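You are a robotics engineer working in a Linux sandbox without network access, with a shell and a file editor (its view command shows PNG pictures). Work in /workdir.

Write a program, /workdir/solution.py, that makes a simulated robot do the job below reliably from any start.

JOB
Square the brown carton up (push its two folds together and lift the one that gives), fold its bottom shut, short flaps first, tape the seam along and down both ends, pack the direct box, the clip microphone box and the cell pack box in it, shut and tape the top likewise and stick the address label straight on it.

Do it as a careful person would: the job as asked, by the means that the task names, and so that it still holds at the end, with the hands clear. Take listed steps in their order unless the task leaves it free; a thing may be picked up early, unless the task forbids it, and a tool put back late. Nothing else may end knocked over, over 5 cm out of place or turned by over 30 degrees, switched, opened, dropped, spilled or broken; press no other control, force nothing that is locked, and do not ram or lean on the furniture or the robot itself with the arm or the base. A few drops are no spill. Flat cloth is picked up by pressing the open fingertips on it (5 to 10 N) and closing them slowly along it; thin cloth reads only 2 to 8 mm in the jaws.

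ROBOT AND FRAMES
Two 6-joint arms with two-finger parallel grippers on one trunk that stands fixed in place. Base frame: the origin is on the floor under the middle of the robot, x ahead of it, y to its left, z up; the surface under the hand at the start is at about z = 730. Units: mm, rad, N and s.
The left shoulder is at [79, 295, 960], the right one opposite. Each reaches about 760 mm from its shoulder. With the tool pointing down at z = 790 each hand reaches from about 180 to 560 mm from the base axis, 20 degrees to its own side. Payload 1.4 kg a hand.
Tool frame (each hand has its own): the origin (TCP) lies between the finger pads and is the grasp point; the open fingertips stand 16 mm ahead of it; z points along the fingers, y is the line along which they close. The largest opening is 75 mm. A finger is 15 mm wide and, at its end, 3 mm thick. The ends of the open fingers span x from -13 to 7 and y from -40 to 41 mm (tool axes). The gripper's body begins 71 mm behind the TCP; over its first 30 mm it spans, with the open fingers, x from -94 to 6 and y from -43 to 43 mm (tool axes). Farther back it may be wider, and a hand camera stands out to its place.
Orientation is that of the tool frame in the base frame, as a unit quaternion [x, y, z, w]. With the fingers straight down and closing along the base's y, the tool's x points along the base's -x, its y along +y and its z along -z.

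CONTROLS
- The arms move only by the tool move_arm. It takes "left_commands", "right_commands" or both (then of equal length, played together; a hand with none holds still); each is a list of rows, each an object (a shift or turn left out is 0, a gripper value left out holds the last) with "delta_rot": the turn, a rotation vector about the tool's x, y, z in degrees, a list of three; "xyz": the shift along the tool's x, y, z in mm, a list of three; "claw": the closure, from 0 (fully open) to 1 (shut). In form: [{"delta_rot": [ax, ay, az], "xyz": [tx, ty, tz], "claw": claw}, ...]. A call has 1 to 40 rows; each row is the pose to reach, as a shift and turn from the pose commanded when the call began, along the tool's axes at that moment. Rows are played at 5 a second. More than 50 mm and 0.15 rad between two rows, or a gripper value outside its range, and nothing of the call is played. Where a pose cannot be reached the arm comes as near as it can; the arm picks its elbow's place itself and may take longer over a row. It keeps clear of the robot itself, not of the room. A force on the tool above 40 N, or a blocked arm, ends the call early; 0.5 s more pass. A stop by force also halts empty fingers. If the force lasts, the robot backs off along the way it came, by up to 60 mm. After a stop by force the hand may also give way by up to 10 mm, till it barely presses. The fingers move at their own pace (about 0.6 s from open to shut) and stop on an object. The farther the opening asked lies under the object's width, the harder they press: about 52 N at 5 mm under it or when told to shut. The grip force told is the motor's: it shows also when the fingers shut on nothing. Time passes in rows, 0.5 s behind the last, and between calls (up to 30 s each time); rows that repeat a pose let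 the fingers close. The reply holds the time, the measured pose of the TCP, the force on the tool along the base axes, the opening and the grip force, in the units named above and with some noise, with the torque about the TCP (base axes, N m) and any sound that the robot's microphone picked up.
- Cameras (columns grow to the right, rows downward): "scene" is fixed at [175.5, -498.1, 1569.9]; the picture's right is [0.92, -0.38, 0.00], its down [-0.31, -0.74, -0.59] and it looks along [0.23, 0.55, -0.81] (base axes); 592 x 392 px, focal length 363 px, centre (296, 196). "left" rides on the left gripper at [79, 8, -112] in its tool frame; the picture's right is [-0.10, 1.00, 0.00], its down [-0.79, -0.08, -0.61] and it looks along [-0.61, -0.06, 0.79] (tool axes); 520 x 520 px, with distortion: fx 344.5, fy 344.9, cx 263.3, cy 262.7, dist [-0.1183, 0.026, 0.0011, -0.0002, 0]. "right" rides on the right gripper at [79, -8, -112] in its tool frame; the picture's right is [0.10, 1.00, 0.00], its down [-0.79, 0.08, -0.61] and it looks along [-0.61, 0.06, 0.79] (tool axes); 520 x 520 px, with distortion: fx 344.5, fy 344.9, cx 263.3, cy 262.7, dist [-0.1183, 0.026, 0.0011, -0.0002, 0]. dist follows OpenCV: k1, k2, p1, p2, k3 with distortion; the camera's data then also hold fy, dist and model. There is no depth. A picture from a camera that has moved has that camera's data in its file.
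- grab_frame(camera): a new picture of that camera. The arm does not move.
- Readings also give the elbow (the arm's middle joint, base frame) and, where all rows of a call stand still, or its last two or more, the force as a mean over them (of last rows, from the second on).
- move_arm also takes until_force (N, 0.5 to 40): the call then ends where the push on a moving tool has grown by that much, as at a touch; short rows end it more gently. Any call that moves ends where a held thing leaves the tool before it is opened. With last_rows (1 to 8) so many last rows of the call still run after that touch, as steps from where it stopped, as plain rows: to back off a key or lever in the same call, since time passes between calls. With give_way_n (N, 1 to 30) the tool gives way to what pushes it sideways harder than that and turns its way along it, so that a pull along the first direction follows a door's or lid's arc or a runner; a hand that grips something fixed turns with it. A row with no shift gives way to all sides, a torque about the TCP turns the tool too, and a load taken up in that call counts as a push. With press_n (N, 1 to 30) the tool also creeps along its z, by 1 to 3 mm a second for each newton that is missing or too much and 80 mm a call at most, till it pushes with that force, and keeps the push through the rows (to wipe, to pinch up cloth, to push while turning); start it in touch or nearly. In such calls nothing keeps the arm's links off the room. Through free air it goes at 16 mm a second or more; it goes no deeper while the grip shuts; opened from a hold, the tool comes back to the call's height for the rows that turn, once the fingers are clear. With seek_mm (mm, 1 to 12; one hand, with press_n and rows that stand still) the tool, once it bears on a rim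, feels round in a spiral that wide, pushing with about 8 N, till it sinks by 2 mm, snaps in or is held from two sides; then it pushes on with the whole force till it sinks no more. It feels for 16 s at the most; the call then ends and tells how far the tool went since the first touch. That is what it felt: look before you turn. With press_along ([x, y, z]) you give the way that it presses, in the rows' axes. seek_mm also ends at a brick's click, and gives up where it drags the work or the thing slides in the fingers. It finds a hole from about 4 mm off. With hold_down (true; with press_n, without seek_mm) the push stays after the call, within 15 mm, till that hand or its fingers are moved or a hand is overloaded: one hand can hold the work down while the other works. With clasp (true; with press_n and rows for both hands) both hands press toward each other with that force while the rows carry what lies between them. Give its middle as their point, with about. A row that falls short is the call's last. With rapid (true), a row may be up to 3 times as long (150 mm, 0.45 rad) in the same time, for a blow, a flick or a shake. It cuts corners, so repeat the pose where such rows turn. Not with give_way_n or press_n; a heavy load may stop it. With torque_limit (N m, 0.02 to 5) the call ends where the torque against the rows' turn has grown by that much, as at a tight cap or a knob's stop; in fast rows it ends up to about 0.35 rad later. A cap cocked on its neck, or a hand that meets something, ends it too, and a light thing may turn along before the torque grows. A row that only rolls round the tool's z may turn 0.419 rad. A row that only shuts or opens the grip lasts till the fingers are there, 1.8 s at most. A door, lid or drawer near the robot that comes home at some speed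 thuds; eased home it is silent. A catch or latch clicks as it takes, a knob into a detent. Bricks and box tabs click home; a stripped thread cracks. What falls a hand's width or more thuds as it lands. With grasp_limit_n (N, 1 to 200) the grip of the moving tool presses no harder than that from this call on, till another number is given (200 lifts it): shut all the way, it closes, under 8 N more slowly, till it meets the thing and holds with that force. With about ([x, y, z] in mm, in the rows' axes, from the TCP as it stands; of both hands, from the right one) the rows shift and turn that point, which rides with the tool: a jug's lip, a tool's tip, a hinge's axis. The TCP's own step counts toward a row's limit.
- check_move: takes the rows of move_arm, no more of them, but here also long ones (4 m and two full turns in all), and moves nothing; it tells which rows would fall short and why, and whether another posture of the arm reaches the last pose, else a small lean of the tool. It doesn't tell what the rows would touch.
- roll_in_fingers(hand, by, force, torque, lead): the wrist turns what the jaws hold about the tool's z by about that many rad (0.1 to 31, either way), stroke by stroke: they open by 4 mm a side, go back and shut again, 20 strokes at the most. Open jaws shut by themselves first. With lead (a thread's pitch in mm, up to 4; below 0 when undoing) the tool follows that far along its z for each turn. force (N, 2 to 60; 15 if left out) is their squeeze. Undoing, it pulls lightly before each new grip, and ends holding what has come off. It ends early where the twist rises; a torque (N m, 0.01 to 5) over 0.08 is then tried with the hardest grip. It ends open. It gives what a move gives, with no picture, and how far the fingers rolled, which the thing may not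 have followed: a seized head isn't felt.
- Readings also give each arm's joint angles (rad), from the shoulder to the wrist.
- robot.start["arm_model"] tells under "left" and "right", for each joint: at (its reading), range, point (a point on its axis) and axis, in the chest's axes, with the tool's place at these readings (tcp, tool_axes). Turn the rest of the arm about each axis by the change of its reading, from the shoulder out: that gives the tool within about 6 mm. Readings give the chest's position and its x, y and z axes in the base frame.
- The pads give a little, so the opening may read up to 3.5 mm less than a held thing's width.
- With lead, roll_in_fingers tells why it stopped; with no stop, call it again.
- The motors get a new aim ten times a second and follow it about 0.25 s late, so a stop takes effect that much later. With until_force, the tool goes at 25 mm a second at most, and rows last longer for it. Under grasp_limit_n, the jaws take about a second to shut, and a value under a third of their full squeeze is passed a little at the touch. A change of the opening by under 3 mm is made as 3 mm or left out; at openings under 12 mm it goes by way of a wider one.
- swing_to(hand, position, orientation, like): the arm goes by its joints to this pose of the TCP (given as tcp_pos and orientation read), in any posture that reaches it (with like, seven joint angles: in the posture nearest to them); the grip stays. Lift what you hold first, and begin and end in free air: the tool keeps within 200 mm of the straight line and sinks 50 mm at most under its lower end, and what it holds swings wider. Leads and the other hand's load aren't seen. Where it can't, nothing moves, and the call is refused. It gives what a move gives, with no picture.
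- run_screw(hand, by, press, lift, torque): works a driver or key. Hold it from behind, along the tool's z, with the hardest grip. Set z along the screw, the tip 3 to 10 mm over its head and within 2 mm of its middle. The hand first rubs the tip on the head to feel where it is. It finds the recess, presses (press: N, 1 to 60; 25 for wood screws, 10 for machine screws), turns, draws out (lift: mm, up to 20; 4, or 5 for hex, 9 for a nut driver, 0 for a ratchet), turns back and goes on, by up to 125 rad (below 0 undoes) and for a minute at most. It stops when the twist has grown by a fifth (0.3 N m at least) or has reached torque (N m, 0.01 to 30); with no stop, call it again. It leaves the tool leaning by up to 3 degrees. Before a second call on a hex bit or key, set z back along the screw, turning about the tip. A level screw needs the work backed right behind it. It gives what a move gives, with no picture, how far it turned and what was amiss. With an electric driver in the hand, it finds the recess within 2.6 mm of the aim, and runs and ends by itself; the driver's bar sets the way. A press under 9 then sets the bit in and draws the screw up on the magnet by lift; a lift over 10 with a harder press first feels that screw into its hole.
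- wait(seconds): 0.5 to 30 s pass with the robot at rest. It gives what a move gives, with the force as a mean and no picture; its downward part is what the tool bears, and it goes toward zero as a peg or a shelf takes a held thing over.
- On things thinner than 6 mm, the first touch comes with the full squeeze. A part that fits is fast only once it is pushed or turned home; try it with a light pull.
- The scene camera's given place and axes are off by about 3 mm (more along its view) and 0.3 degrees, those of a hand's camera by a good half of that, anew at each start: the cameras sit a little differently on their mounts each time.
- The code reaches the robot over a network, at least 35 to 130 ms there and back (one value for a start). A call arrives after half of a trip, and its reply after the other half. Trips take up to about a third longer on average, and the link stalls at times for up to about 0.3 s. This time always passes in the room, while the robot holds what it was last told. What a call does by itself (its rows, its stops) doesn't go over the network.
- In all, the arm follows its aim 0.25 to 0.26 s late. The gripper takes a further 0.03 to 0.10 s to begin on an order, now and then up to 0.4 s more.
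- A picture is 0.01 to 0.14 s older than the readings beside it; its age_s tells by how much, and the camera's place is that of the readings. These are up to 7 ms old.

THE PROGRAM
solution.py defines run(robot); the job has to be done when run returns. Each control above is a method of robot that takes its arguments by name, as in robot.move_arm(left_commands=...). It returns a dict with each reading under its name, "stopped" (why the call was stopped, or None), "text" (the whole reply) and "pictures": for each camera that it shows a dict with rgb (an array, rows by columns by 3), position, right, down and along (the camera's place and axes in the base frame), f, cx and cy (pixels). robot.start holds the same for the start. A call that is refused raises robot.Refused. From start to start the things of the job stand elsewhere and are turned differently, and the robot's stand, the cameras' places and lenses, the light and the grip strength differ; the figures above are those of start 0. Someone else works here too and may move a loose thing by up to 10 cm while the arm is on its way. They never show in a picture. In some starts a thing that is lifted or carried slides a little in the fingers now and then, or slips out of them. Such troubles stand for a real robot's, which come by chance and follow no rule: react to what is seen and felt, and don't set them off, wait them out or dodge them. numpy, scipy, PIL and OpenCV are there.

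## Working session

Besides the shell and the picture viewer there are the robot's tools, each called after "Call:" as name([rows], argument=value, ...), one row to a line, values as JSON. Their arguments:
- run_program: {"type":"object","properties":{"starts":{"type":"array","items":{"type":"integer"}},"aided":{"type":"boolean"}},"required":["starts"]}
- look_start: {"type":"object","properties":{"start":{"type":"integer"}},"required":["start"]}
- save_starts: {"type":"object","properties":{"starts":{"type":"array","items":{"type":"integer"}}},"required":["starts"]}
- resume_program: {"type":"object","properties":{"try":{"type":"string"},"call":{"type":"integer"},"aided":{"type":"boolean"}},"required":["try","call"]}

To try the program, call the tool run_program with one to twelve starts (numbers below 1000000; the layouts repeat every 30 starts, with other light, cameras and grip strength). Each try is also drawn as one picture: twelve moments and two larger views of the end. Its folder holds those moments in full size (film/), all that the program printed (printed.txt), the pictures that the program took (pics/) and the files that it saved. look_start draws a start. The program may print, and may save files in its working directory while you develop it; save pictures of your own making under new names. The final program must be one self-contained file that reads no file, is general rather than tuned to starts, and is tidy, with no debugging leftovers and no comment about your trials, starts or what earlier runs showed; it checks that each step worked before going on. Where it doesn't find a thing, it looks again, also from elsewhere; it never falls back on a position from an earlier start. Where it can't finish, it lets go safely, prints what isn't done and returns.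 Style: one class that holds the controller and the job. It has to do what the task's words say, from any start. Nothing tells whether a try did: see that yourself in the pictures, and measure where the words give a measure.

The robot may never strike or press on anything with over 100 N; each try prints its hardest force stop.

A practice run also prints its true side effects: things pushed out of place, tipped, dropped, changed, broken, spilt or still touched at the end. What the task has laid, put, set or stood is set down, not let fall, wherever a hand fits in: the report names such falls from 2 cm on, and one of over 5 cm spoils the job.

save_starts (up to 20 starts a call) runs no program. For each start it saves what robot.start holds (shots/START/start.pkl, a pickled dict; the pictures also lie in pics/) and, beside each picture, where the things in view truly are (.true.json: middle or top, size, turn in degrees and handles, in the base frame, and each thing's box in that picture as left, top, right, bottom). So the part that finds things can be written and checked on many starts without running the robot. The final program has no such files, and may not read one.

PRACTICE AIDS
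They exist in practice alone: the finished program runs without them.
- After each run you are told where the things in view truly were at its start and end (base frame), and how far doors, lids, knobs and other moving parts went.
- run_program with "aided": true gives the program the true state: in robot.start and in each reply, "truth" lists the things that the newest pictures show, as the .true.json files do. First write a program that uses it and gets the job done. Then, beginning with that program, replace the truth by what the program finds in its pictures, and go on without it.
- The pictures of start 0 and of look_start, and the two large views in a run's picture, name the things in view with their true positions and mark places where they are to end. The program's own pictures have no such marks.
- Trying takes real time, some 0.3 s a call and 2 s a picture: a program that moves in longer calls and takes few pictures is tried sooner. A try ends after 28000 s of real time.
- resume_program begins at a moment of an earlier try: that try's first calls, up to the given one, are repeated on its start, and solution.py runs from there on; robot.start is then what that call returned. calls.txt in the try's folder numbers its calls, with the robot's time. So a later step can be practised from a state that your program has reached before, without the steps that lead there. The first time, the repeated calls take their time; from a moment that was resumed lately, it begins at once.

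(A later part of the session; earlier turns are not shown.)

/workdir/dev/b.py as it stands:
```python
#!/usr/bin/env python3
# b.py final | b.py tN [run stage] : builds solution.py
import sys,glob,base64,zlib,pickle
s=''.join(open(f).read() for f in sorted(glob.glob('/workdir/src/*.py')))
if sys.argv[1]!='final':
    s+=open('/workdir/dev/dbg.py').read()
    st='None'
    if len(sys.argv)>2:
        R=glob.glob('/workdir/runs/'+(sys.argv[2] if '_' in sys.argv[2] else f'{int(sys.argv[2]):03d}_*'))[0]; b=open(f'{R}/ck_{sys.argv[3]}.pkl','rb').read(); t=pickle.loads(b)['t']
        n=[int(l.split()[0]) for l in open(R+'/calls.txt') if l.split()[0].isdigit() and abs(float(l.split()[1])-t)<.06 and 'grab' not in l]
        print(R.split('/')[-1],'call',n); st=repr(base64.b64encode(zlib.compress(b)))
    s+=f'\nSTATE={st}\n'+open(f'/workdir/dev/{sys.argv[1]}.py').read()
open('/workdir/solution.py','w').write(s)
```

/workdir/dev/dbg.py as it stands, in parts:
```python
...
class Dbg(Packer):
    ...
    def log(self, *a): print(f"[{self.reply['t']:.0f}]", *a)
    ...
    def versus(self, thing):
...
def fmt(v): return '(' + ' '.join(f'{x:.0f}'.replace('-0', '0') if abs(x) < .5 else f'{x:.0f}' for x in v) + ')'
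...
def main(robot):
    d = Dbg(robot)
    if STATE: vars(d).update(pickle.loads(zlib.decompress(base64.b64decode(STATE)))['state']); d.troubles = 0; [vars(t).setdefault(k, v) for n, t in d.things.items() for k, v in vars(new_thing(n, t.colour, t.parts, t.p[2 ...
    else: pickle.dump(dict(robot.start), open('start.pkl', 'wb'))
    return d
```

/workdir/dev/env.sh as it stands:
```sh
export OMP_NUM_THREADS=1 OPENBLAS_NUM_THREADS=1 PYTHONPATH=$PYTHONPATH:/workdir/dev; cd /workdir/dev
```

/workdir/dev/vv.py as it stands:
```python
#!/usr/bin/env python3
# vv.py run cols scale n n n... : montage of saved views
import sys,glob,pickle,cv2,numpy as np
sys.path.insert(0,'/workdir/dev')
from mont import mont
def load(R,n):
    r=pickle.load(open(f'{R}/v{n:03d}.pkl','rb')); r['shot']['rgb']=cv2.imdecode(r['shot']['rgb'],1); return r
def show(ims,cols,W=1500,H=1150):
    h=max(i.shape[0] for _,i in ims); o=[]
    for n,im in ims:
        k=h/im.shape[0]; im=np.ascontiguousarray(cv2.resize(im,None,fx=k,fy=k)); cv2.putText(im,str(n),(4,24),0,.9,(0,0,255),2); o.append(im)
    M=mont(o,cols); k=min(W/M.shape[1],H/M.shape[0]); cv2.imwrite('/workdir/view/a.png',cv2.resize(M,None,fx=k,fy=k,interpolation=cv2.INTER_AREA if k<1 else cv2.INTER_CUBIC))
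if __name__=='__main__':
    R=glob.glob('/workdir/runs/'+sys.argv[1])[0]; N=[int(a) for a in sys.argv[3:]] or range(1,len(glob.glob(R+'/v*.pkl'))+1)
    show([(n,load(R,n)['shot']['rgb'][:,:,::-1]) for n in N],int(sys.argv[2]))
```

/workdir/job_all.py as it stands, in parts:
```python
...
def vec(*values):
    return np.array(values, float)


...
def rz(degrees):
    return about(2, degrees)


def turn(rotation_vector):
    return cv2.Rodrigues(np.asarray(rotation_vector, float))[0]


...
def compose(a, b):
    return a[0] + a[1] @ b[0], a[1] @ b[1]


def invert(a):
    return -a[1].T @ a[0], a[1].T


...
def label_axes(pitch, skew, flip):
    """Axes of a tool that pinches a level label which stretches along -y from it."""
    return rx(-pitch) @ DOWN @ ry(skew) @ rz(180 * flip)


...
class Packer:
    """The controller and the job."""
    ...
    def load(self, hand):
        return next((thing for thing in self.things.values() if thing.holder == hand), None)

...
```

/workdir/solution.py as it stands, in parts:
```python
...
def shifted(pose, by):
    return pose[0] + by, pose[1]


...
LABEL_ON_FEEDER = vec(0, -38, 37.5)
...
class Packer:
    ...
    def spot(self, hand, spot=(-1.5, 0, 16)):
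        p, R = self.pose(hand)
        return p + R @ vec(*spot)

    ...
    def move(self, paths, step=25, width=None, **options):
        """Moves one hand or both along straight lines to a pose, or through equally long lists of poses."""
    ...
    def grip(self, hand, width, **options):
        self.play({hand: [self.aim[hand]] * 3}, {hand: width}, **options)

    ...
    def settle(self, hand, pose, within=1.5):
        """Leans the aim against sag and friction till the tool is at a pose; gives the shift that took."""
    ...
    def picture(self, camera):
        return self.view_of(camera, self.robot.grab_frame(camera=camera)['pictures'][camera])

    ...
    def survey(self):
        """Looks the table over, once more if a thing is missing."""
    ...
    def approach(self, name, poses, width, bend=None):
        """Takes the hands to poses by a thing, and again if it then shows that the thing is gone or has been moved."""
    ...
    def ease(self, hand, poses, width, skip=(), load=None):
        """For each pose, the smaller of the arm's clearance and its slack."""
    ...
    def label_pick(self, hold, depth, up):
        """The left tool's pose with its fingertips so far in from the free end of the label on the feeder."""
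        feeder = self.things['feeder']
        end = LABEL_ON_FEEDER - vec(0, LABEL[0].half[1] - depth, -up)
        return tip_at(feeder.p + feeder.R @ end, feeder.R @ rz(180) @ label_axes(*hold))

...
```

```bash
cd /workdir; cat src/b_motion.py
```

```text
class Packer:
    """The controller and the job."""

    def __init__(self, robot):
        self.robot = robot
        self.reply = robot.start
        self.random = np.random.default_rng(0)
        self.error = {hand: np.zeros(len(ARM_SPREAD)) for hand in HANDS}
        self.error['scene'] = np.zeros(len(SCENE_SPREAD))
        self.aim = {hand: self.joints(hand) for hand in HANDS}
        self.width = {hand: WIDEST for hand in HANDS}
        self.mounts = {hand: self.mount(hand) for hand in HANDS}
        self.busy = ()
        self.adrift = set()
        self.things = {}
        self.unseen = [part((700, 0, TABLE), (540, 900, 105)), part((900, 0, TABLE), (300, 900, 290))]
        self.sounds = []
        self.table = None
        self.turns = LYING
        self.stations = {}
        self.homes = {}
        self.gun_worth = 20
        self.trim = np.zeros(3)
        self.mislaid = set()
        self.taped = []
        self.packed = []
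        self.jumbled = False
        self.hold = None
        self.labelled = False

    # ------------------------------------------------------------------------------------ true kinematics

    def joints(self, hand):
        return np.delete(np.array(self.reply[hand + '_joint angles'], float), 2)

    def foot(self, hand):
        """Pose that takes the nominal arm to where it really stands."""
        error, pivot = self.error[hand], SHOULDER[hand] - 40 * UP
        R = turn(error[6:9])
        return pivot - R @ pivot + error[9:12], R

    def forward(self, hand, q):
        """True joint points, TCP and tool axes at these joint readings."""
        points, _, p, R = chain(hand, q + self.error[hand][:6] + sag(hand, q))
        shift, tilt = self.foot(hand)
        return points @ tilt.T + shift, p @ tilt.T + shift, tilt @ R

    def inverse(self, hand, pose):
        """Joint readings at which the tool truly has this pose."""
        shift, tilt = self.foot(hand)
        q = solve_arm(hand, (pose[0] - shift) @ tilt, tilt.T @ pose[1]) - self.error[hand][:6]
        return q - sag(hand, q)

    def pose(self, hand):
        return self.forward(hand, self.joints(hand))[1:]

    def aimed(self, hand):
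        return self.forward(hand, self.aim[hand])[1:]

    def spot(self, hand, spot=(-1.5, 0, 16)):
        p, R = self.pose(hand)
        return p + R @ vec(*spot)

    def pushing(self, hand, pose, *loads):
        """The aim at which the soft arm rests at a pose while it exerts (point, force) loads."""
        q = self.inverse(hand, pose)
        if slack(q) < -12:
            return pose
        points, axes, p, _ = chain(hand, q)
        torque = sum((axes * np.cross(point + p - pose[0] - points, force)).sum(1) for point, force in loads)
        return self.forward(hand, q + torque / 1000 / STIFFNESS)[1:]

    # ------------------------------------------------------------------------------------------ clearance

    def load(self, hand):
        return next((thing for thing in self.things.values() if thing.holder == hand), None)

    def load_balls(self, thing, grip):
        """Balls that fill a thing which has this pose in the tool frame."""
        inside = copy.copy(thing)
        inside.p, inside.R = grip
        balls = []
        for piece in parts_of(inside, hidden=True):
            radius = max(piece.half.min(), 8)
            points = lattice(piece, max(1.2 * radius, 25), radius)
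            balls.append(np.c_[points, np.full(len(points), radius)])
        return np.vstack(balls)

    def balls(self, hand, q, width=None, load=True, as_read=False):
        """Balls that cover an arm at a posture, or at each of a stack; load may be a (thing, grip) pair."""
        points, *_, p, R = chain(hand, q) if as_read else self.forward(hand, q)
        local = hand_balls(hand, self.width[hand] if width is None else width)
        if load is True:
            load = self.load(hand) and (self.load(hand), self.load(hand).grip)
        if load:
            local = np.vstack([local, self.load_balls(*load)])
        links = [(0, 0, 50), (1, .25, 42), (1, .5, 42), (1, .75, 42), (2, 0, 46), (2, .2, 44), (2, .4, 44),
                 (2, .6, 42), (2, .8, 40), (3, 0, 40), (3, .5, 40)]
        arm = np.stack([points[..., k, :] * (1 - t) + points[..., k + 1, :] * t for k, t, _ in links], -2)
        centres = np.concatenate([arm, p[..., None, :] + local[:, :3] @ np.swapaxes(R, -1, -2)], -2)
        radii = np.r_[[radius for _, _, radius in links], local[:, 3]]
        return np.concatenate([centres, np.broadcast_to(radii[:, None], centres.shape[:-1] + (1,))], -1)

    def obstacles(self, skip=()):
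        """The parts of all that stands around, but for the named things."""
        pieces = PLATFORM + self.unseen + ([] if 'table' in skip else [TABLE_TOP])
        for thing in self.things.values():
            if thing.name not in skip and not thing.holder:
                pieces = pieces + parts_of(thing, hidden=True)
        return pieces

    def clearance(self, hand, q, skip=(), width=None, load=True):
        """Distance of an arm from the room, the things and its own foot."""
        balls = self.balls(hand, q, width, load)
        foot = beads(SHOULDER[hand] - 150 * UP, SHOULDER[hand], 62, 4)
        gap = np.minimum(gaps(balls, self.obstacles(skip)), ball_gaps(balls[..., 9:, :], foot))
        return np.minimum(gap, ball_gaps(balls[..., 11:, :], balls[..., 1:5, :]))

    def apart(self, hand, q, width=None):
        """Distance of an arm from the other one."""
        return ball_gaps(self.balls(hand, q, width), self.balls(OTHER[hand], self.aim[OTHER[hand]]))

    def leeway(self, hand, q, others):
        """How far an arm is from where the robot, which goes by its readings, stops it short of the other one."""
        other = self.balls(OTHER[hand], others, load=None, as_read=True).reshape(-1, 4)
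        return ball_gaps(self.balls(hand, q, load=None, as_read=True), other) - 50

    def route(self, hand, goal, width=None, room=22):
        """Postures that lead to a goal through free air and keep a load over the table; None if there are none."""
        ends, load = np.array([self.aim[hand], goal]), self.load(hand)
        weight = vec(400, 400, 350, 220, 200, 130)

        def margins(q):
            _, p, R = self.forward(hand, q)
            over_table = self.on_table((p + R @ load.grip[0])[:, None]) - 30 if load else np.full(len(q), room)
            return np.c_[self.clearance(hand, q, width=width), self.apart(hand, q, width) - room,
                         self.leeway(hand, q, self.aim[OTHER[hand]]), over_table]

        tight = np.minimum(margins(ends), room) - 2

        def free(q):
            away = np.linalg.norm((q[:, None] - ends) * weight, axis=-1)
            wrist = self.forward(hand, q)[0][:, 4] - SHOULDER[hand]
            ahead = (rz(SIDE[hand] * np.degrees(q[:, 0])) @ wrist[..., None])[:, 0, 0]
            need = np.minimum((tight + away[..., None] * (0.08, 0.08, 0.08, 0)).min(1), room)
            return (margins(q) >= need).all(1) & (ahead > 70)

        def passable(a, b):
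            return free(np.linspace(a, b, 3 + int(np.linalg.norm((a - b) * weight) / 14))[1:-1]).all()

        if passable(*ends):
            return [goal]
        _, p, R = self.forward(hand, ends)
        nodes, known = ends, {(0, 1): False}
        for spread in (0.2, 0.4, 0.7):
            lifts = [self.inverse(hand, (p + up * UP - back * R[..., 2], R))
                     for up, back in self.random.uniform(0, 400 * spread, (12, 2)) * (1, 0.6)]
            line = np.linspace(*ends, 60) + self.random.normal(0, spread, (60, 6)) - vec(0, spread / 2, 0, 0, 0, 0)
            fresh = np.vstack(lifts + [line])
            fresh = fresh[slack(fresh) > 3]
            nodes = np.vstack([nodes, fresh[free(fresh)]]) if len(fresh) else nodes
            cost = np.linalg.norm((nodes[:, None] - nodes) * weight, axis=-1) + 60
            for _ in range(120):
                for (i, j), good in known.items():
                    cost[i, j] = cost[j, i] = cost[i, j] if good else np.inf
                before = dijkstra(cost, indices=0, return_predecessors=True)[1]
                if before[1] < 0:
                    break
                way = [1]
                while way[0]:
                    way.insert(0, before[way[0]])
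                for edge in map(tuple, np.sort(np.c_[way[:-1], way[1:]])):
                    if edge not in known:
                        known[edge] = passable(*nodes[list(edge)])
                    if not known[edge]:
                        break
                else:
                    return list(nodes[way[1:]])
        return None

    # --------------------------------------------------------------------------------------------- moving

    def call(self, control, **arguments):
        self.reply = getattr(self.robot, control)(**arguments)
        self.sounds.append(str(self.reply.get('heard') or ''))
        for thing in self.things.values():
            if thing.holder:
                thing.p, thing.R = compose(self.pose(thing.holder), thing.grip)
        return self.reply

    def anchor(self, hand):
        """Makes the arm's aim known again, by aiming it at where it is."""
        self.aim[hand] = np.clip(self.joints(hand), LOWER, UPPER)
        self.adrift.discard(hand)
        _, _, p, R = chain(hand, self.aim[hand])
        try:
            self.call('swing_to', hand=hand, position=p.tolist(),
                      orientation=Rotation.from_matrix(R).as_quat().tolist(), like=self.reply[hand + '_joint angles'])
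        except self.robot.Refused:
            self.aim[hand] = self.joints(hand)

    def play(self, postures, width=None, hold=0, **options):
        """Plays equally long lists of postures; a width is one opening or one for each posture."""
        count = len(next(iter(postures.values())))
        width = {hand: np.broadcast_to(opening, count) for hand, opening in (width or {}).items()}
        rows, last = [], dict(self.aim)
        for k in list(range(count)) + [count - 1] * hold:
            pieces = 1
            while True:
                cut = {hand: np.linspace(last[hand], postures[hand][k], pieces + 1) for hand in postures}
                poses = [list(zip(*chain(hand, cut[hand])[2:])) for hand in cut]
                if all(steps_between(a, b, 45, 0.14) == 1 for line in poses for a, b in zip(line, line[1:])):
                    break
                pieces += 1
            rows += [(k, {hand: cut[hand][i + 1] for hand in cut}) for i in range(pieces)]
            last = rows[-1][1]
        for first in range(0, len(rows), 40):
            batch, commands = rows[first:first + 40], {}
            for hand in postures:
                origin = invert(chain(hand, self.aim[hand])[2:])
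                commands[hand + '_commands'] = []
                for k, posture in batch:
                    p, R = compose(origin, chain(hand, posture[hand])[2:])
                    row = {'xyz': p.tolist(), 'delta_rot': np.degrees(turn_between(np.eye(3), R)).tolist()}
                    if hand in width:
                        self.width[hand] = float(np.clip(width[hand][k], 0, WIDEST))
                        row['claw'] = 1 - self.width[hand] / WIDEST
                    commands[hand + '_commands'].append(row)
            stopped = self.call('move_arm', **commands, **options)['stopped']
            self.aim.update(batch[-1][1])
            self.adrift.update(hand for hand in HANDS for key in self.reply if f'{hand} hand out of reach' in key)
            if stopped:
                for hand in HANDS:
                    self.anchor(hand)
                raise RuntimeError(f'a move was stopped: {stopped}')

    def posture(self, hand, pose):
        """Joint readings for a pose; at the limits of the arm the tool leans a little about its fingertips."""
        q = self.inverse(hand, pose)
        if slack(q) < 0:
            R = np.array([lean for lean, _ in LEANS]) @ pose[1]
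            q = self.inverse(hand, (pose[0] + 16 * (pose[1][:, 2] - R[..., 2]), R))
            worth = np.minimum(slack(q), 0) + 0.001 * slack(q) - 0.3 * vec(*[angle for _, angle in LEANS])
            q = q[worth.argmax()]
        if slack(q) < -6:
            raise RuntimeError(f'the {hand} hand cannot reach {pose[0].round()}')
        return np.clip(q, LOWER, UPPER)

    def move(self, paths, step=25, width=None, **options):
        """Moves one hand or both along straight lines to a pose, or through equally long lists of poses."""
        paths = {hand: [self.aimed(hand)] + (path if isinstance(path, list) else [path])
                 for hand, path in paths.items()}
        postures, counts = {hand: [] for hand in paths}, []
        for leg in range(len(next(iter(paths.values()))) - 1):
            counts.append(max(steps_between(path[leg], path[leg + 1], step, 0.11) for path in paths.values()))
            for hand, path in paths.items():
                postures[hand] += [self.posture(hand, blend(path[leg], path[leg + 1], (k + 1) / counts[-1]))
                                   for k in range(counts[-1])]
        width = {hand: np.repeat(np.broadcast_to(opening, len(counts)), counts)
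                 for hand, opening in (width or {}).items()}
        self.play(postures, width, **options)
        for hand in self.adrift.intersection(paths):
            if np.linalg.norm(self.pose(hand)[0] - self.aimed(hand)[0]) > 35:
                raise RuntimeError(f'the {hand} hand has not come to its aim')

    def move_both(self, pose_of, *stages, **options):
        """Moves both hands through the poses that a function gives for a hand and each stage's arguments."""
        self.move({hand: [pose_of(hand, *stage) for stage in stages] for hand in HANDS}, **options)

    def grip(self, hand, width, **options):
        self.play({hand: [self.aim[hand]] * 3}, {hand: width}, **options)

    def travel(self, hand, goal, width=None, hold=1):
        """Takes an arm through free air to a pose or a posture, sending the other arm aside if need be."""
        goal = self.posture(hand, goal) if isinstance(goal, tuple) else goal
        other, widest = OTHER[hand], max(self.width[hand], width or 0)
        if hand in self.adrift:
            self.anchor(hand)
        for room in (22, 22, 22, 8):
            clear = self.clearance(hand, goal, width=widest) > -8 and self.apart(hand, goal, widest) > 0
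            way = self.route(hand, goal, widest, room) if clear or room < 22 else None
            if way and self.follow(hand, way, width, hold):
                return
            if way:
                self.back_off(hand)
            if other not in self.busy and not self.at_rest(other):
                self.follow(other, self.route(other, self.resting(other)) or [self.aim[other]])
        raise RuntimeError(f'the {hand} arm finds no free way')

    def gather(self, poses, width):
        """Takes one hand or both through free air to their poses."""
        for k, (hand, pose) in enumerate(poses.items()):
            with self.keeping(*list(poses)[:k]):
                self.travel(hand, pose, width.get(hand), hold=2)

    def follow(self, hand, way, width=None, hold=1):
        """Leads an arm through some postures; tells whether it has arrived."""
        postures = [q for q in way for _ in range(2)][:-1]
        self.play({hand: postures}, None if width is None else {hand: width}, hold)
        arrived = np.abs(self.joints(hand) - self.aim[hand]).max() < (0.2 if self.load(hand) else 0.07)
        if not arrived or hand in self.adrift:
            self.anchor(hand)
            if arrived:
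                self.play({hand: way[-1:]}, hold=hold)
        return arrived

    def resting(self, hand):
        s = SIDE[hand]
        return self.inverse(hand, (vec(75, 560 * s, 1040), rz(87 * s) @ ry(-25) @ DOWN))

    def at_rest(self, hand):
        return np.abs(self.aim[hand] - self.resting(hand)).max() < 0.01

    def rest(self, *hands):
        for hand in hands:
            if not self.at_rest(hand):
                self.travel(hand, self.resting(hand))

    @contextmanager
    def keeping(self, *hands):
        """Within this, these hands are not sent out of the other one's way."""
        before, self.busy = self.busy, self.busy + hands
        try:
            yield
        finally:
            self.busy = before

    def back_off(self, hand):
        """Takes a hand straight away from what it is close to, by the way that gains the most room."""
        (p, R), q, plans = self.pose(hand), self.joints(hand), []
        if self.clearance(hand, q) > 12 and self.apart(hand, q) > 75:
            return
        for back, up, aside, ahead, pitch in itertools.product((0, 1), (0, 1, 2), (0, 1), (0, 1), (0, 15)):
            way = -back * R[:, 2] + vec(ahead, aside * SIDE[hand], up)
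            if way.any():
                poses = [(p + 70 * share * unit(way), ry(-pitch * share) @ R) for share in (0.2, 0.5, 1)]
                apart = self.apart(hand, np.array([self.inverse(hand, pose) for pose in poses]))
                room = np.minimum(self.ease(hand, poses, None, load=True), 15) + 0.5 * np.minimum(apart, 110)
                plans.append((room.sum() + back - ahead, poses[-1]))
        self.play({hand: [self.posture(hand, blend((p, R), max(plans, key=lambda plan: plan[0])[1], share))
                          for share in np.linspace(0, 1, 7)[1:]]}, hold=1)

    def settle(self, hand, pose, within=1.5):
        """Leans the aim against sag and friction till the tool is at a pose; gives the shift that took."""
        for _ in range(3):
            miss = pose[0] + 16 * pose[1][:, 2] - self.spot(hand, (0, 0, 16))
            if np.linalg.norm(miss) < within:
                break
            self.move({hand: shifted(self.aimed(hand), np.clip(0.8 * miss, -8, 8))}, hold=1)
        return self.aimed(hand)[0] - pose[0]

    def feel(self, hand, direction, spot, limit):
        """Creeps along a direction till a spot of the tool stops following; gives that spot's place."""
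        places = [self.spot(hand, spot)]
        for _ in range(int(limit / 2)):
            self.move({hand: shifted(self.aimed(hand), 2 * direction)}, hold=1)
            places.append(self.spot(hand, spot))
            if len(places) > 3 and (places[-1] - places[-3]) @ direction < 1.6:
                return places[-2]
        raise RuntimeError(f'the {hand} hand feels nothing where it should')

    def dwell(self, seconds):
        self.call('wait', seconds=seconds)

    def heard(self, sound, since):
        return any(sound in heard for heard in self.sounds[since:])
```

```bash
cd /workdir; cp -r src src_bak5; cp solution.py final_097.py; sed -n 1,125p src/a_geometry.py
```

```text
"""Squares a flat carton up, shuts and tapes its bottom, packs three boxes, shuts, tapes and labels it.

Lengths are in mm, forces in N, joint angles in rad and all other angles in degrees. A pose is a pair of
a position and a rotation matrix in the base frame.
"""
import copy
import itertools
from contextlib import contextmanager
from functools import cache
from types import SimpleNamespace

import cv2
import numpy as np
from scipy.sparse.csgraph import dijkstra
from scipy.spatial.transform import Rotation


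# ---------------------------------------------------------------------------------------------- geometry

def vec(*values):
    return np.array(values, float)


def unit(v):
    return v / np.linalg.norm(v)


def sin(degrees):
    return np.sin(np.radians(degrees))


def cos(degrees):
    return np.cos(np.radians(degrees))


def wrap(degrees, period=360):
    return (degrees + period / 2) % period - period / 2


def bearing(v):
    return np.degrees(np.arctan2(v[1], v[0]))


def about(axis, degrees):
    """Rotation matrix about a coordinate axis, or a stack of them."""
    c, s = cos(degrees), sin(degrees)
    i, j = (axis + 1) % 3, (axis + 2) % 3
    R = np.zeros(np.shape(c) + (3, 3))
    R[..., axis, axis] = 1
    R[..., i, i] = R[..., j, j] = c
    R[..., j, i], R[..., i, j] = s, -s
    return R


def rx(degrees):
    return about(0, degrees)


def ry(degrees):
    return about(1, degrees)


def rz(degrees):
    return about(2, degrees)


def turn(rotation_vector):
    return cv2.Rodrigues(np.asarray(rotation_vector, float))[0]


def turn_between(a, b):
    """Rotation vector, along the axes of a, that takes a to b."""
    return Rotation.from_matrix(a.T @ b).as_rotvec()


def angle_between(a, b):
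    return np.degrees(np.linalg.norm(turn_between(a, b)))


def compose(a, b):
    return a[0] + a[1] @ b[0], a[1] @ b[1]


def invert(a):
    return -a[1].T @ a[0], a[1].T


def shifted(pose, by):
    return pose[0] + by, pose[1]


def blend(a, b, share):
    return a[0] + (b[0] - a[0]) * share, a[1] @ turn(turn_between(a[1], b[1]) * share)


def steps_between(a, b, step, angle):
    need = max(np.linalg.norm(a[0] - b[0]) / step, np.linalg.norm(turn_between(a[1], b[1])) / angle)
    return max(1, int(np.ceil(need - 1e-6)))


def tip_at(point, R, spot=(-1.5, 0, 16)):
    """Tool pose that puts a spot of the tool, by default the shut fingertips, at a point."""
    return point - R @ vec(*spot), R


def beads(a, b, radius, count):
    """A row of balls (x, y, z, radius) from a to b."""
    return np.c_[np.linspace(a, b, count), np.full(count, radius)]


# ------------------------------------------------------------------------------------------------ robot

UP = vec(0, 0, 1)
DOWN = np.diag([-1.0, 1.0, -1.0])
TABLE = 730.0
HANDS = ('left', 'right')
SIDE = {'left': 1, 'right': -1}
OTHER = {'left': 'right', 'right': 'left'}
SHOULDER = {hand: vec(60, 300 * SIDE[hand], 960) for hand in HANDS}
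WIDEST = 75.0
WRIST = vec(-44, 0, -166.3)
FOREARM, STRAIGHT = np.hypot(245, 60), np.arctan2(60, 245)
LOWER = vec(-2.58, -1.53, 0.36, -1.535, 0.2, -2.058)
UPPER = vec(3.01, 2.05, 3.05, 1.535, 2.94, 2.058)
STIFFNESS = vec(300, 300, 300, 13, 13.3, 10)
```

```bash
cd /workdir; cat dev/off.py; grep -n "LABEL\|FEEDER" src/a_*.py; cat dev/summ2.py | head -30; . dev/env.sh; python3 summ2.py | cut -c1-200
```

```text
# offline helpers: load the source and saved views
import sys,glob,pickle,cv2,numpy as np,time,copy
sys.path.insert(0,'/workdir/dev')
from vv import load,show
exec(compile(''.join(open(f).read() for f in sorted(glob.glob('/workdir/src/*.py'))),'/workdir/job_all.py','exec'))
open('/workdir/job_all.py','w').write(''.join(open(f).read() for f in sorted(glob.glob('/workdir/src/*.py'))))
np.set_printoptions(suppress=True,linewidth=200,precision=1)
def packer(R):
    class Rb: start=pickle.load(open(sorted(glob.glob(R+'/start.pkl') or glob.glob('/workdir/runs/*_'+R.split('_')[-1]+'/start.pkl'))[-1],'rb'))
    return Packer(Rb)
def views(P,R,N):
    V=[];T={}
    for n in N:
        r=load(R,n); P.reply=r['reply']; v=P.view_of(r['camera'],r['shot']); v.n=n; v.rec=r; V.append(v); T.update(r['truth'])
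    return V,T
def draw(P,v,things=None,colour=None):
    im=cv2.cvtColor(v.hsv,cv2.COLOR_HSV2BGR); im=np.clip(im*170,0,255)
    if colour: im=.3*im+tint(v,colour)[...,None]*170
    im[v.hidden>0]=im[v.hidden>0]*.6+(60,0,0); im=cv2.resize(im.astype('u1'),None,fx=2,fy=2)
    for t in (things if things is not None else list(P.things.values())+([P.table] if P.table else [])):
        for p in outline(v,t,4)[3]: cv2.circle(im,tuple(int(a) for a in (p*2+.5)*8),8,(0,0,255),-1,shift=3)
    return im
NAMES={'gun':'blue tape gun','feeder':'label feeder','leaflet':'carton leaflet',**{n:n for n in BOXES}}
def carton_truth(T):
    a=90
    for n,f in(('left wall',lambda v:v),('right wall',lambda v:v),('back wall',lambda v:180-v)):
        if 'brown carton '+n in T: a=f(T['brown carton '+n]['now'])
    e=vec(-cos(a),sin(a),0); W={'front':-70*e,'back':70*e,'left':vec(100,0,0),'right':vec(-100,0,0)}; M=[];Q=[]
    for w,m in W.items():
        t=T.get('brown carton' if w=='front' else f'brown carton {w} wall')
        if t: M.append(m+{'front':vec(0,-2,0),'back':vec(0,2,0),'left':2*np.cross(e,UP),'right':-2*np.cross(e,UP)}[w]); Q.append(t['centre'])
        for end,sg in(('top',1),('bottom',-1)):
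            t=T.get(f'brown carton {w} {end} flap')
            if t: M.append(m+{'front':vec(0,-2,0),'back':vec(0,2,0),'left':2*np.cross(e,UP),'right':-2*np.cross(e,UP)}[w]+vec(0,0,sg*(51 if w in('front','back') else 47))); Q.append(t['pivot'])
    M=np.array(M);Q=np.array(Q,float)
    if len(M)<3: return None
    R=Rotation.align_vectors(Q-Q.mean(0),M-M.mean(0))[0].as_matrix(); return Q.mean(0)-R@M.mean(0),R,a
def upgrade(P):
    for n,t in P.things.items():
        for k,v in vars(new_thing(n,t.colour,t.parts,t.p[2]-TABLE)).items(): vars(t).setdefault(k,v)
    return P
def state(R,K):
    P=packer(R); vars(P).update(pickle.load(open(f'{R}/ck_{K}.pkl','rb'))['state']); return upgrade(P)
def surveyed(n):
    R=f'/workdir/runs/S_start{n}'; P=packer(R); P.error,P.things,P.table,T=pickle.load(open(R+'/survey.pkl','rb')); P.unseen=[part(P.table.p+P.table.R@vec(780,0,0),(100,1500,900),P.table.R)]
    P.aim={h:P.resting(h) for h in HANDS}; return upgrade(P)
def eases(P,st,x,y,a):
    keys,cartons=P.rehearsal(st,vec(x,y,TABLE),rz(a))
    return f'{x} {y} {a} '+' '.join(h[0]+','.join(f'{min(e,30):.0f}'.replace('30','.').replace('-100','X') for e in P.ease(h,poses,w,('table','carton','gun',*BOXES),l)) for h,poses,w,l in keys)+f" T{P.on_table(vec(x,y,0)[None]):.0f}"
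src/a_geometry.py:257:FEEDER = [part((0, 4, -0.5), (59.5, 55, 37))]
src/a_geometry.py:258:FEEDER_LIP = [part((0, -55, 35), (45, 4, 2)), part((0, -70, 30), (31, 16, 12))]
src/a_geometry.py:259:LABEL = [part((0, 0, 0), (28, 45, 0.3))]
src/a_geometry.py:260:LABEL_ON_FEEDER = vec(0, -38, 37.5)
src/a_poses.py:16:LABEL_ASIDE = -36
import json,pickle,glob,os,numpy as np
L={}
for s in range(40):
    T=L.setdefault(s%30,{})
    for c in ['scene','left','right']:
        for t in json.load(open(f'shots/{s}/pics/000_{c}.true.json'))['things']:
            if s>=30 and t['name'] in T and 'centre' in t and t['centre']!=T[t['name']]['centre']: print('diff',s,t['name'],t['centre'],T[t['name']]['centre'])
            T.setdefault(t['name'],t)
pickle.dump(L,open('dev/layouts.pkl','wb'))
for s,T in L.items():
    o=f'{s:2d} '
    for n,k in [('brown carton inside','C'),('direct box','D'),('clip microphone box','M'),('cell pack box','P'),('address label','L'),('blue tape gun','G'),('carton leaflet','F')]:
        t=T.get(n)
        if t: 
            c=t.get('centre',t.get('top')); o+=f"{k}({c[0]:.0f},{c[1]:4.0f},{t['yaw']:4.0f}) "
        else: o+=k+'(---,----,----) '
    print(o)Traceback (most recent call last):
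  File "/workdir/dev/summ2.py", line 6, in <module>
    for t in json.load(open(f'shots/{s}/pics/000_{c}.true.json'))['things']:
                       ~~~~^^^^^^^^^^^^^^^^^^^^^^^^^^^^^^^^^^^^^
FileNotFoundError: [Errno 2] No such file or directory: 'shots/0/pics/000_scene.true.json'
```

```bash
cd /workdir; . dev/env.sh; cat > /tmp/p.py <<'E'
from off import *
import json
R='/workdir/runs/097_start111/pics/'
st=pickle.load(open(glob.glob('/workdir/shots/21/start.pkl')[0],'rb'))
class Rb: start=st
P=Packer(Rb)
for n in (833,835,871,909):
    j=json.load(open(f'{R}{n}_left.json')); im=cv2.imread(f'{R}{n}_left.png')
    if n==833: print(j)
    K=np.array([[j['f'],0,j['cx']],[0,j['fy'],j['cy']],[0,0,1]])
    u=cv2.undistort(im,K,np.array(j['dist']))
    g=u.min(2); m=(g>170).astype('u1'); m=cv2.morphologyEx(m,cv2.MORPH_CLOSE,np.ones((3,3)))
    cv2.imwrite(f'/workdir/view/l{n}.png',cv2.resize(u[60:300,140:380],None,fx=4,fy=4,interpolation=cv2.INTER_CUBIC))
E
python3 /tmp/p.py
```

```text
{'position': [483.5, -140.2, 889.7], 'right': [-0.5728, 0.1843, -0.7988], 'down': [-0.3897, 0.7959, 0.4632], 'along': [0.7211, 0.5766, -0.3841], 'f': 344.5, 'cx': 263.3, 'cy': 262.7, 'fy': 344.9, 'dist': [-0.1183, 0.026, 0.0011, -0.0002, 0], 'model': 'radial', 'age_s': 0.054}
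```

View /workdir/view/l835.png

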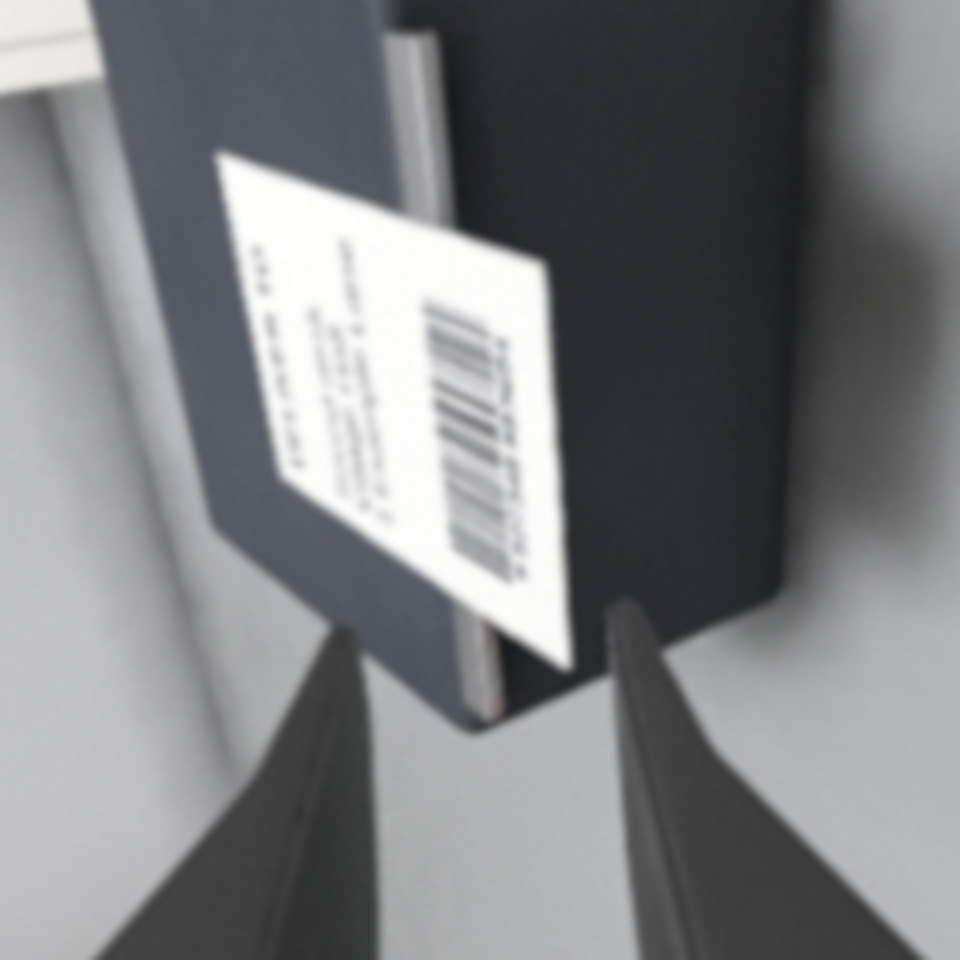

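```bash
cd /workdir; . dev/env.sh; cat > /tmp/p.py <<'E'
from off import *
import json
R='/workdir/runs/097_start111/pics/'
st=pickle.load(open(glob.glob('/workdir/shots/21/start.pkl')[0],'rb'))
class Rb: start=st
P=Packer(Rb)
j=json.load(open(f'{R}835_left.json'))
K=np.array([[j['f'],0,j['cx']],[0,j['fy'],j['cy']],[0,0,1]])
px=(np.array([(217,152),(283,478),(571,670),(546,262)],float)+.5)/4-.5+(140,60)
for w,l in ((56,90),(60,90),(62,90),(60,80),(58,85)):
    obj=np.array([(w/2,l,0),(-w/2,l,0),(-w/2,0,0),(w/2,0,0)],float)
    ok,r,t=cv2.solvePnP(obj,px,K,None,flags=cv2.SOLVEPNP_IPPE)
    r,t=cv2.solvePnPRefineLM(obj,px,K,None,r,t)
    e=np.abs(cv2.projectPoints(obj,r,t,K,None)[0][:,0]-px).max()
    L=compose(P.mounts['left'],(t[:,0],turn(r[:,0])))
    p,Rr=invert(L)
    print(w,l,'err',round(e,2),'tip in label frame',p+Rr@vec(-1.5,0,16),'z',Rr[:,2].round(2)*100,'y',Rr[:,1].round(2)*100)
for h in itertools.product((72,80,64),(-45,-30,30,45),(0,1)):
    A=rz(180)@label_axes(*h); print(h,A[:,2]*100,A[:,1]*100)
E
python3 /tmp/p.py; python3 - <<'E'
import json
for t in json.load(open('/workdir/shots/21/pics/000_scene.true.json'))['things']:
    if 'label' in t['name']: print(t)
E
```

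```text
56 90 err 0.28 tip in label frame [ -5.  -26.3  28.4] z [ -0.  83. -56.] y [  1. -56. -83.]
60 90 err 0.78 tip in label frame [  1.4 -34.7  35.9] z [ -3.  81. -59.] y [  1. -59. -81.]
62 90 err 1.2 tip in label frame [  4.8 -38.6  39.7] z [ -4.  80. -60.] y [  1. -60. -80.]
60 80 err 2.27 tip in label frame [  3.  -31.8  36.7] z [ -7.  78. -63.] y [  1. -63. -78.]
58 85 err 1.08 tip in label frame [ -1.2 -29.6  32.6] z [ -4.  80. -59.] y [  1. -59. -80.]
(72, -45, 0) [-70.7  67.2 -21.9] [ -0.  -30.9 -95.1]
(72, -45, 1) [-70.7  67.2 -21.9] [-0.  30.9 95.1]
(72, -30, 0) [-50.   82.4 -26.8] [ -0.  -30.9 -95.1]
(72, -30, 1) [-50.   82.4 -26.8] [-0.  30.9 95.1]
(72, 30, 0) [ 50.   82.4 -26.8] [ -0.  -30.9 -95.1]
(72, 30, 1) [ 50.   82.4 -26.8] [-0.  30.9 95.1]
(72, 45, 0) [ 70.7  67.2 -21.9] [ -0.  -30.9 -95.1]
(72, 45, 1) [ 70.7  67.2 -21.9] [-0.  30.9 95.1]
(80, -45, 0) [-70.7  69.6 -12.3] [ -0.  -17.4 -98.5]
(80, -45, 1) [-70.7  69.6 -12.3] [-0.  17.4 98.5]
(80, -30, 0) [-50.   85.3 -15. ] [ -0.  -17.4 -98.5]
(80, -30, 1) [-50.   85.3 -15. ] [-0.  17.4 98.5]
(80, 30, 0) [ 50.   85.3 -15. ] [ -0.  -17.4 -98.5]
(80, 30, 1) [ 50.   85.3 -15. ] [-0.  17.4 98.5]
(80, 45, 0) [ 70.7  69.6 -12.3] [ -0.  -17.4 -98.5]
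(80, 45, 1) [ 70.7  69.6 -12.3] [-0.  17.4 98.5]
(64, -45, 0) [-70.7  63.6 -31. ] [ -0.  -43.8 -89.9]
(64, -45, 1) [-70.7  63.6 -31. ] [-0.  43.8 89.9]
(64, -30, 0) [-50.   77.8 -38. ] [ -0.  -43.8 -89.9]
(64, -30, 1) [-50.   77.8 -38. ] [-0.  43.8 89.9]
(64, 30, 0) [ 50.   77.8 -38. ] [ -0.  -43.8 -89.9]
(64, 30, 1) [ 50.   77.8 -38. ] [-0.  43.8 89.9]
(64, 45, 0) [ 70.7  63.6 -31. ] [ -0.  -43.8 -89.9]
(64, 45, 1) [ 70.7  63.6 -31. ] [-0.  43.8 89.9]
{'name': 'address label', 'centre': [666.0, -70.0, 805.0], 'size': [56.0, 90.0, 0.0], 'yaw': -93.0, 'tilt': 0, 'foot_top_z': [804.0, 806.0], 'box': [232, 171, 266, 204]}
{'name': 'label feeder', 'centre': [704.0, -72.0, 767.0], 'size': [120.0, 118.0, 75.0], 'yaw': -93.0, 'tilt': 0, 'foot_top_z': [730.0, 805.0], 'box': [212, 153, 268, 210]}
```

```bash
cd /workdir; cat > dev/t8.py <<'E'
def run(robot):
    d = main(robot)
    d.survey()
    for pitch in (56, 64, 72):
        plans = []
        for hold in itertools.product((pitch,), range(-45, 46, 15), (0, 1)):
            pick = [d.label_pick(hold, *at) for at in ((-25, 20), (13, 0), (-10, 80))]
            plans.append((min(15, *d.ease('left', pick, 26, ['feeder'])) - 0.06 * abs(hold[1]), hold))
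        worth, hold = max(plans)
        d.log('hold', hold, round(worth))
        if worth < 0: continue
        d.approach('feeder', lambda: {'left': d.label_pick(hold, -30, 25)}, {'left': 26})
        d.move({'left': d.label_pick(hold, -15, 0)}, hold=1)
        lead = d.settle('left', d.label_pick(hold, -15, 0))
        n = d.picture('left').n
        d.move({'left': shifted(d.label_pick(hold, 13, 0), lead)}, step=6, hold=2)
        d.picture('left'); F = d.things['feeder']
        d.log('tip', fmt((d.spot('left') - F.p) @ F.R - LABEL_ON_FEEDER + (0, 45, 0)), 'lead', fmt(lead), d.versus(F))
        d.grip('left', 0, grasp_limit_n=200)
        d.picture('left')
        for at in ((13, 15), (10, 45), (0, 70), (-10, 100)):
            d.move({'left': d.label_pick(hold, *at)}, step=5); d.picture('left')
            t = d.truth.get('address label'); d.log(at, d.reply['left_width'], d.reply['left_gripper_force'], t and (t['centre'], t['tilt']), d.sounds[-1])
        d.log('pics from', n)
        if t and t['centre'][2] > 830: d.log('OFF with', hold); break
E
python3 dev/b.py t8; python3 -c "import ast;ast.parse(open('/workdir/solution.py').read())"; cat dev/env.sh; cat dev/link.py
```

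```text
export OMP_NUM_THREADS=1 OPENBLAS_NUM_THREADS=1 PYTHONPATH=$PYTHONPATH:/workdir/dev; cd /workdir/dev
# links the newest whole run of each start as runs/S_start<layout>, with survey.pkl from its first checkpoint
import glob,os,pickle
for R in sorted(glob.glob('/workdir/runs/[0-9]*_start*')):
    if int(R.split('/')[-1][:3])>=77 and os.path.exists(R+'/start.pkl') and os.path.exists(R+'/ck_1.pkl'):
        n=int(R.split('start')[-1])
        for old in glob.glob('/workdir/runs/S_start*'):
            if int(old.split('start')[-1])%30==n%30: os.remove(old)
        s=pickle.load(open(R+'/ck_1.pkl','rb'))['state']; pickle.dump((s['error'],s['things'],s['table'],{}),open(R+'/survey.pkl','wb'))
        os.symlink(R,f'/workdir/runs/S_start{n}')
```

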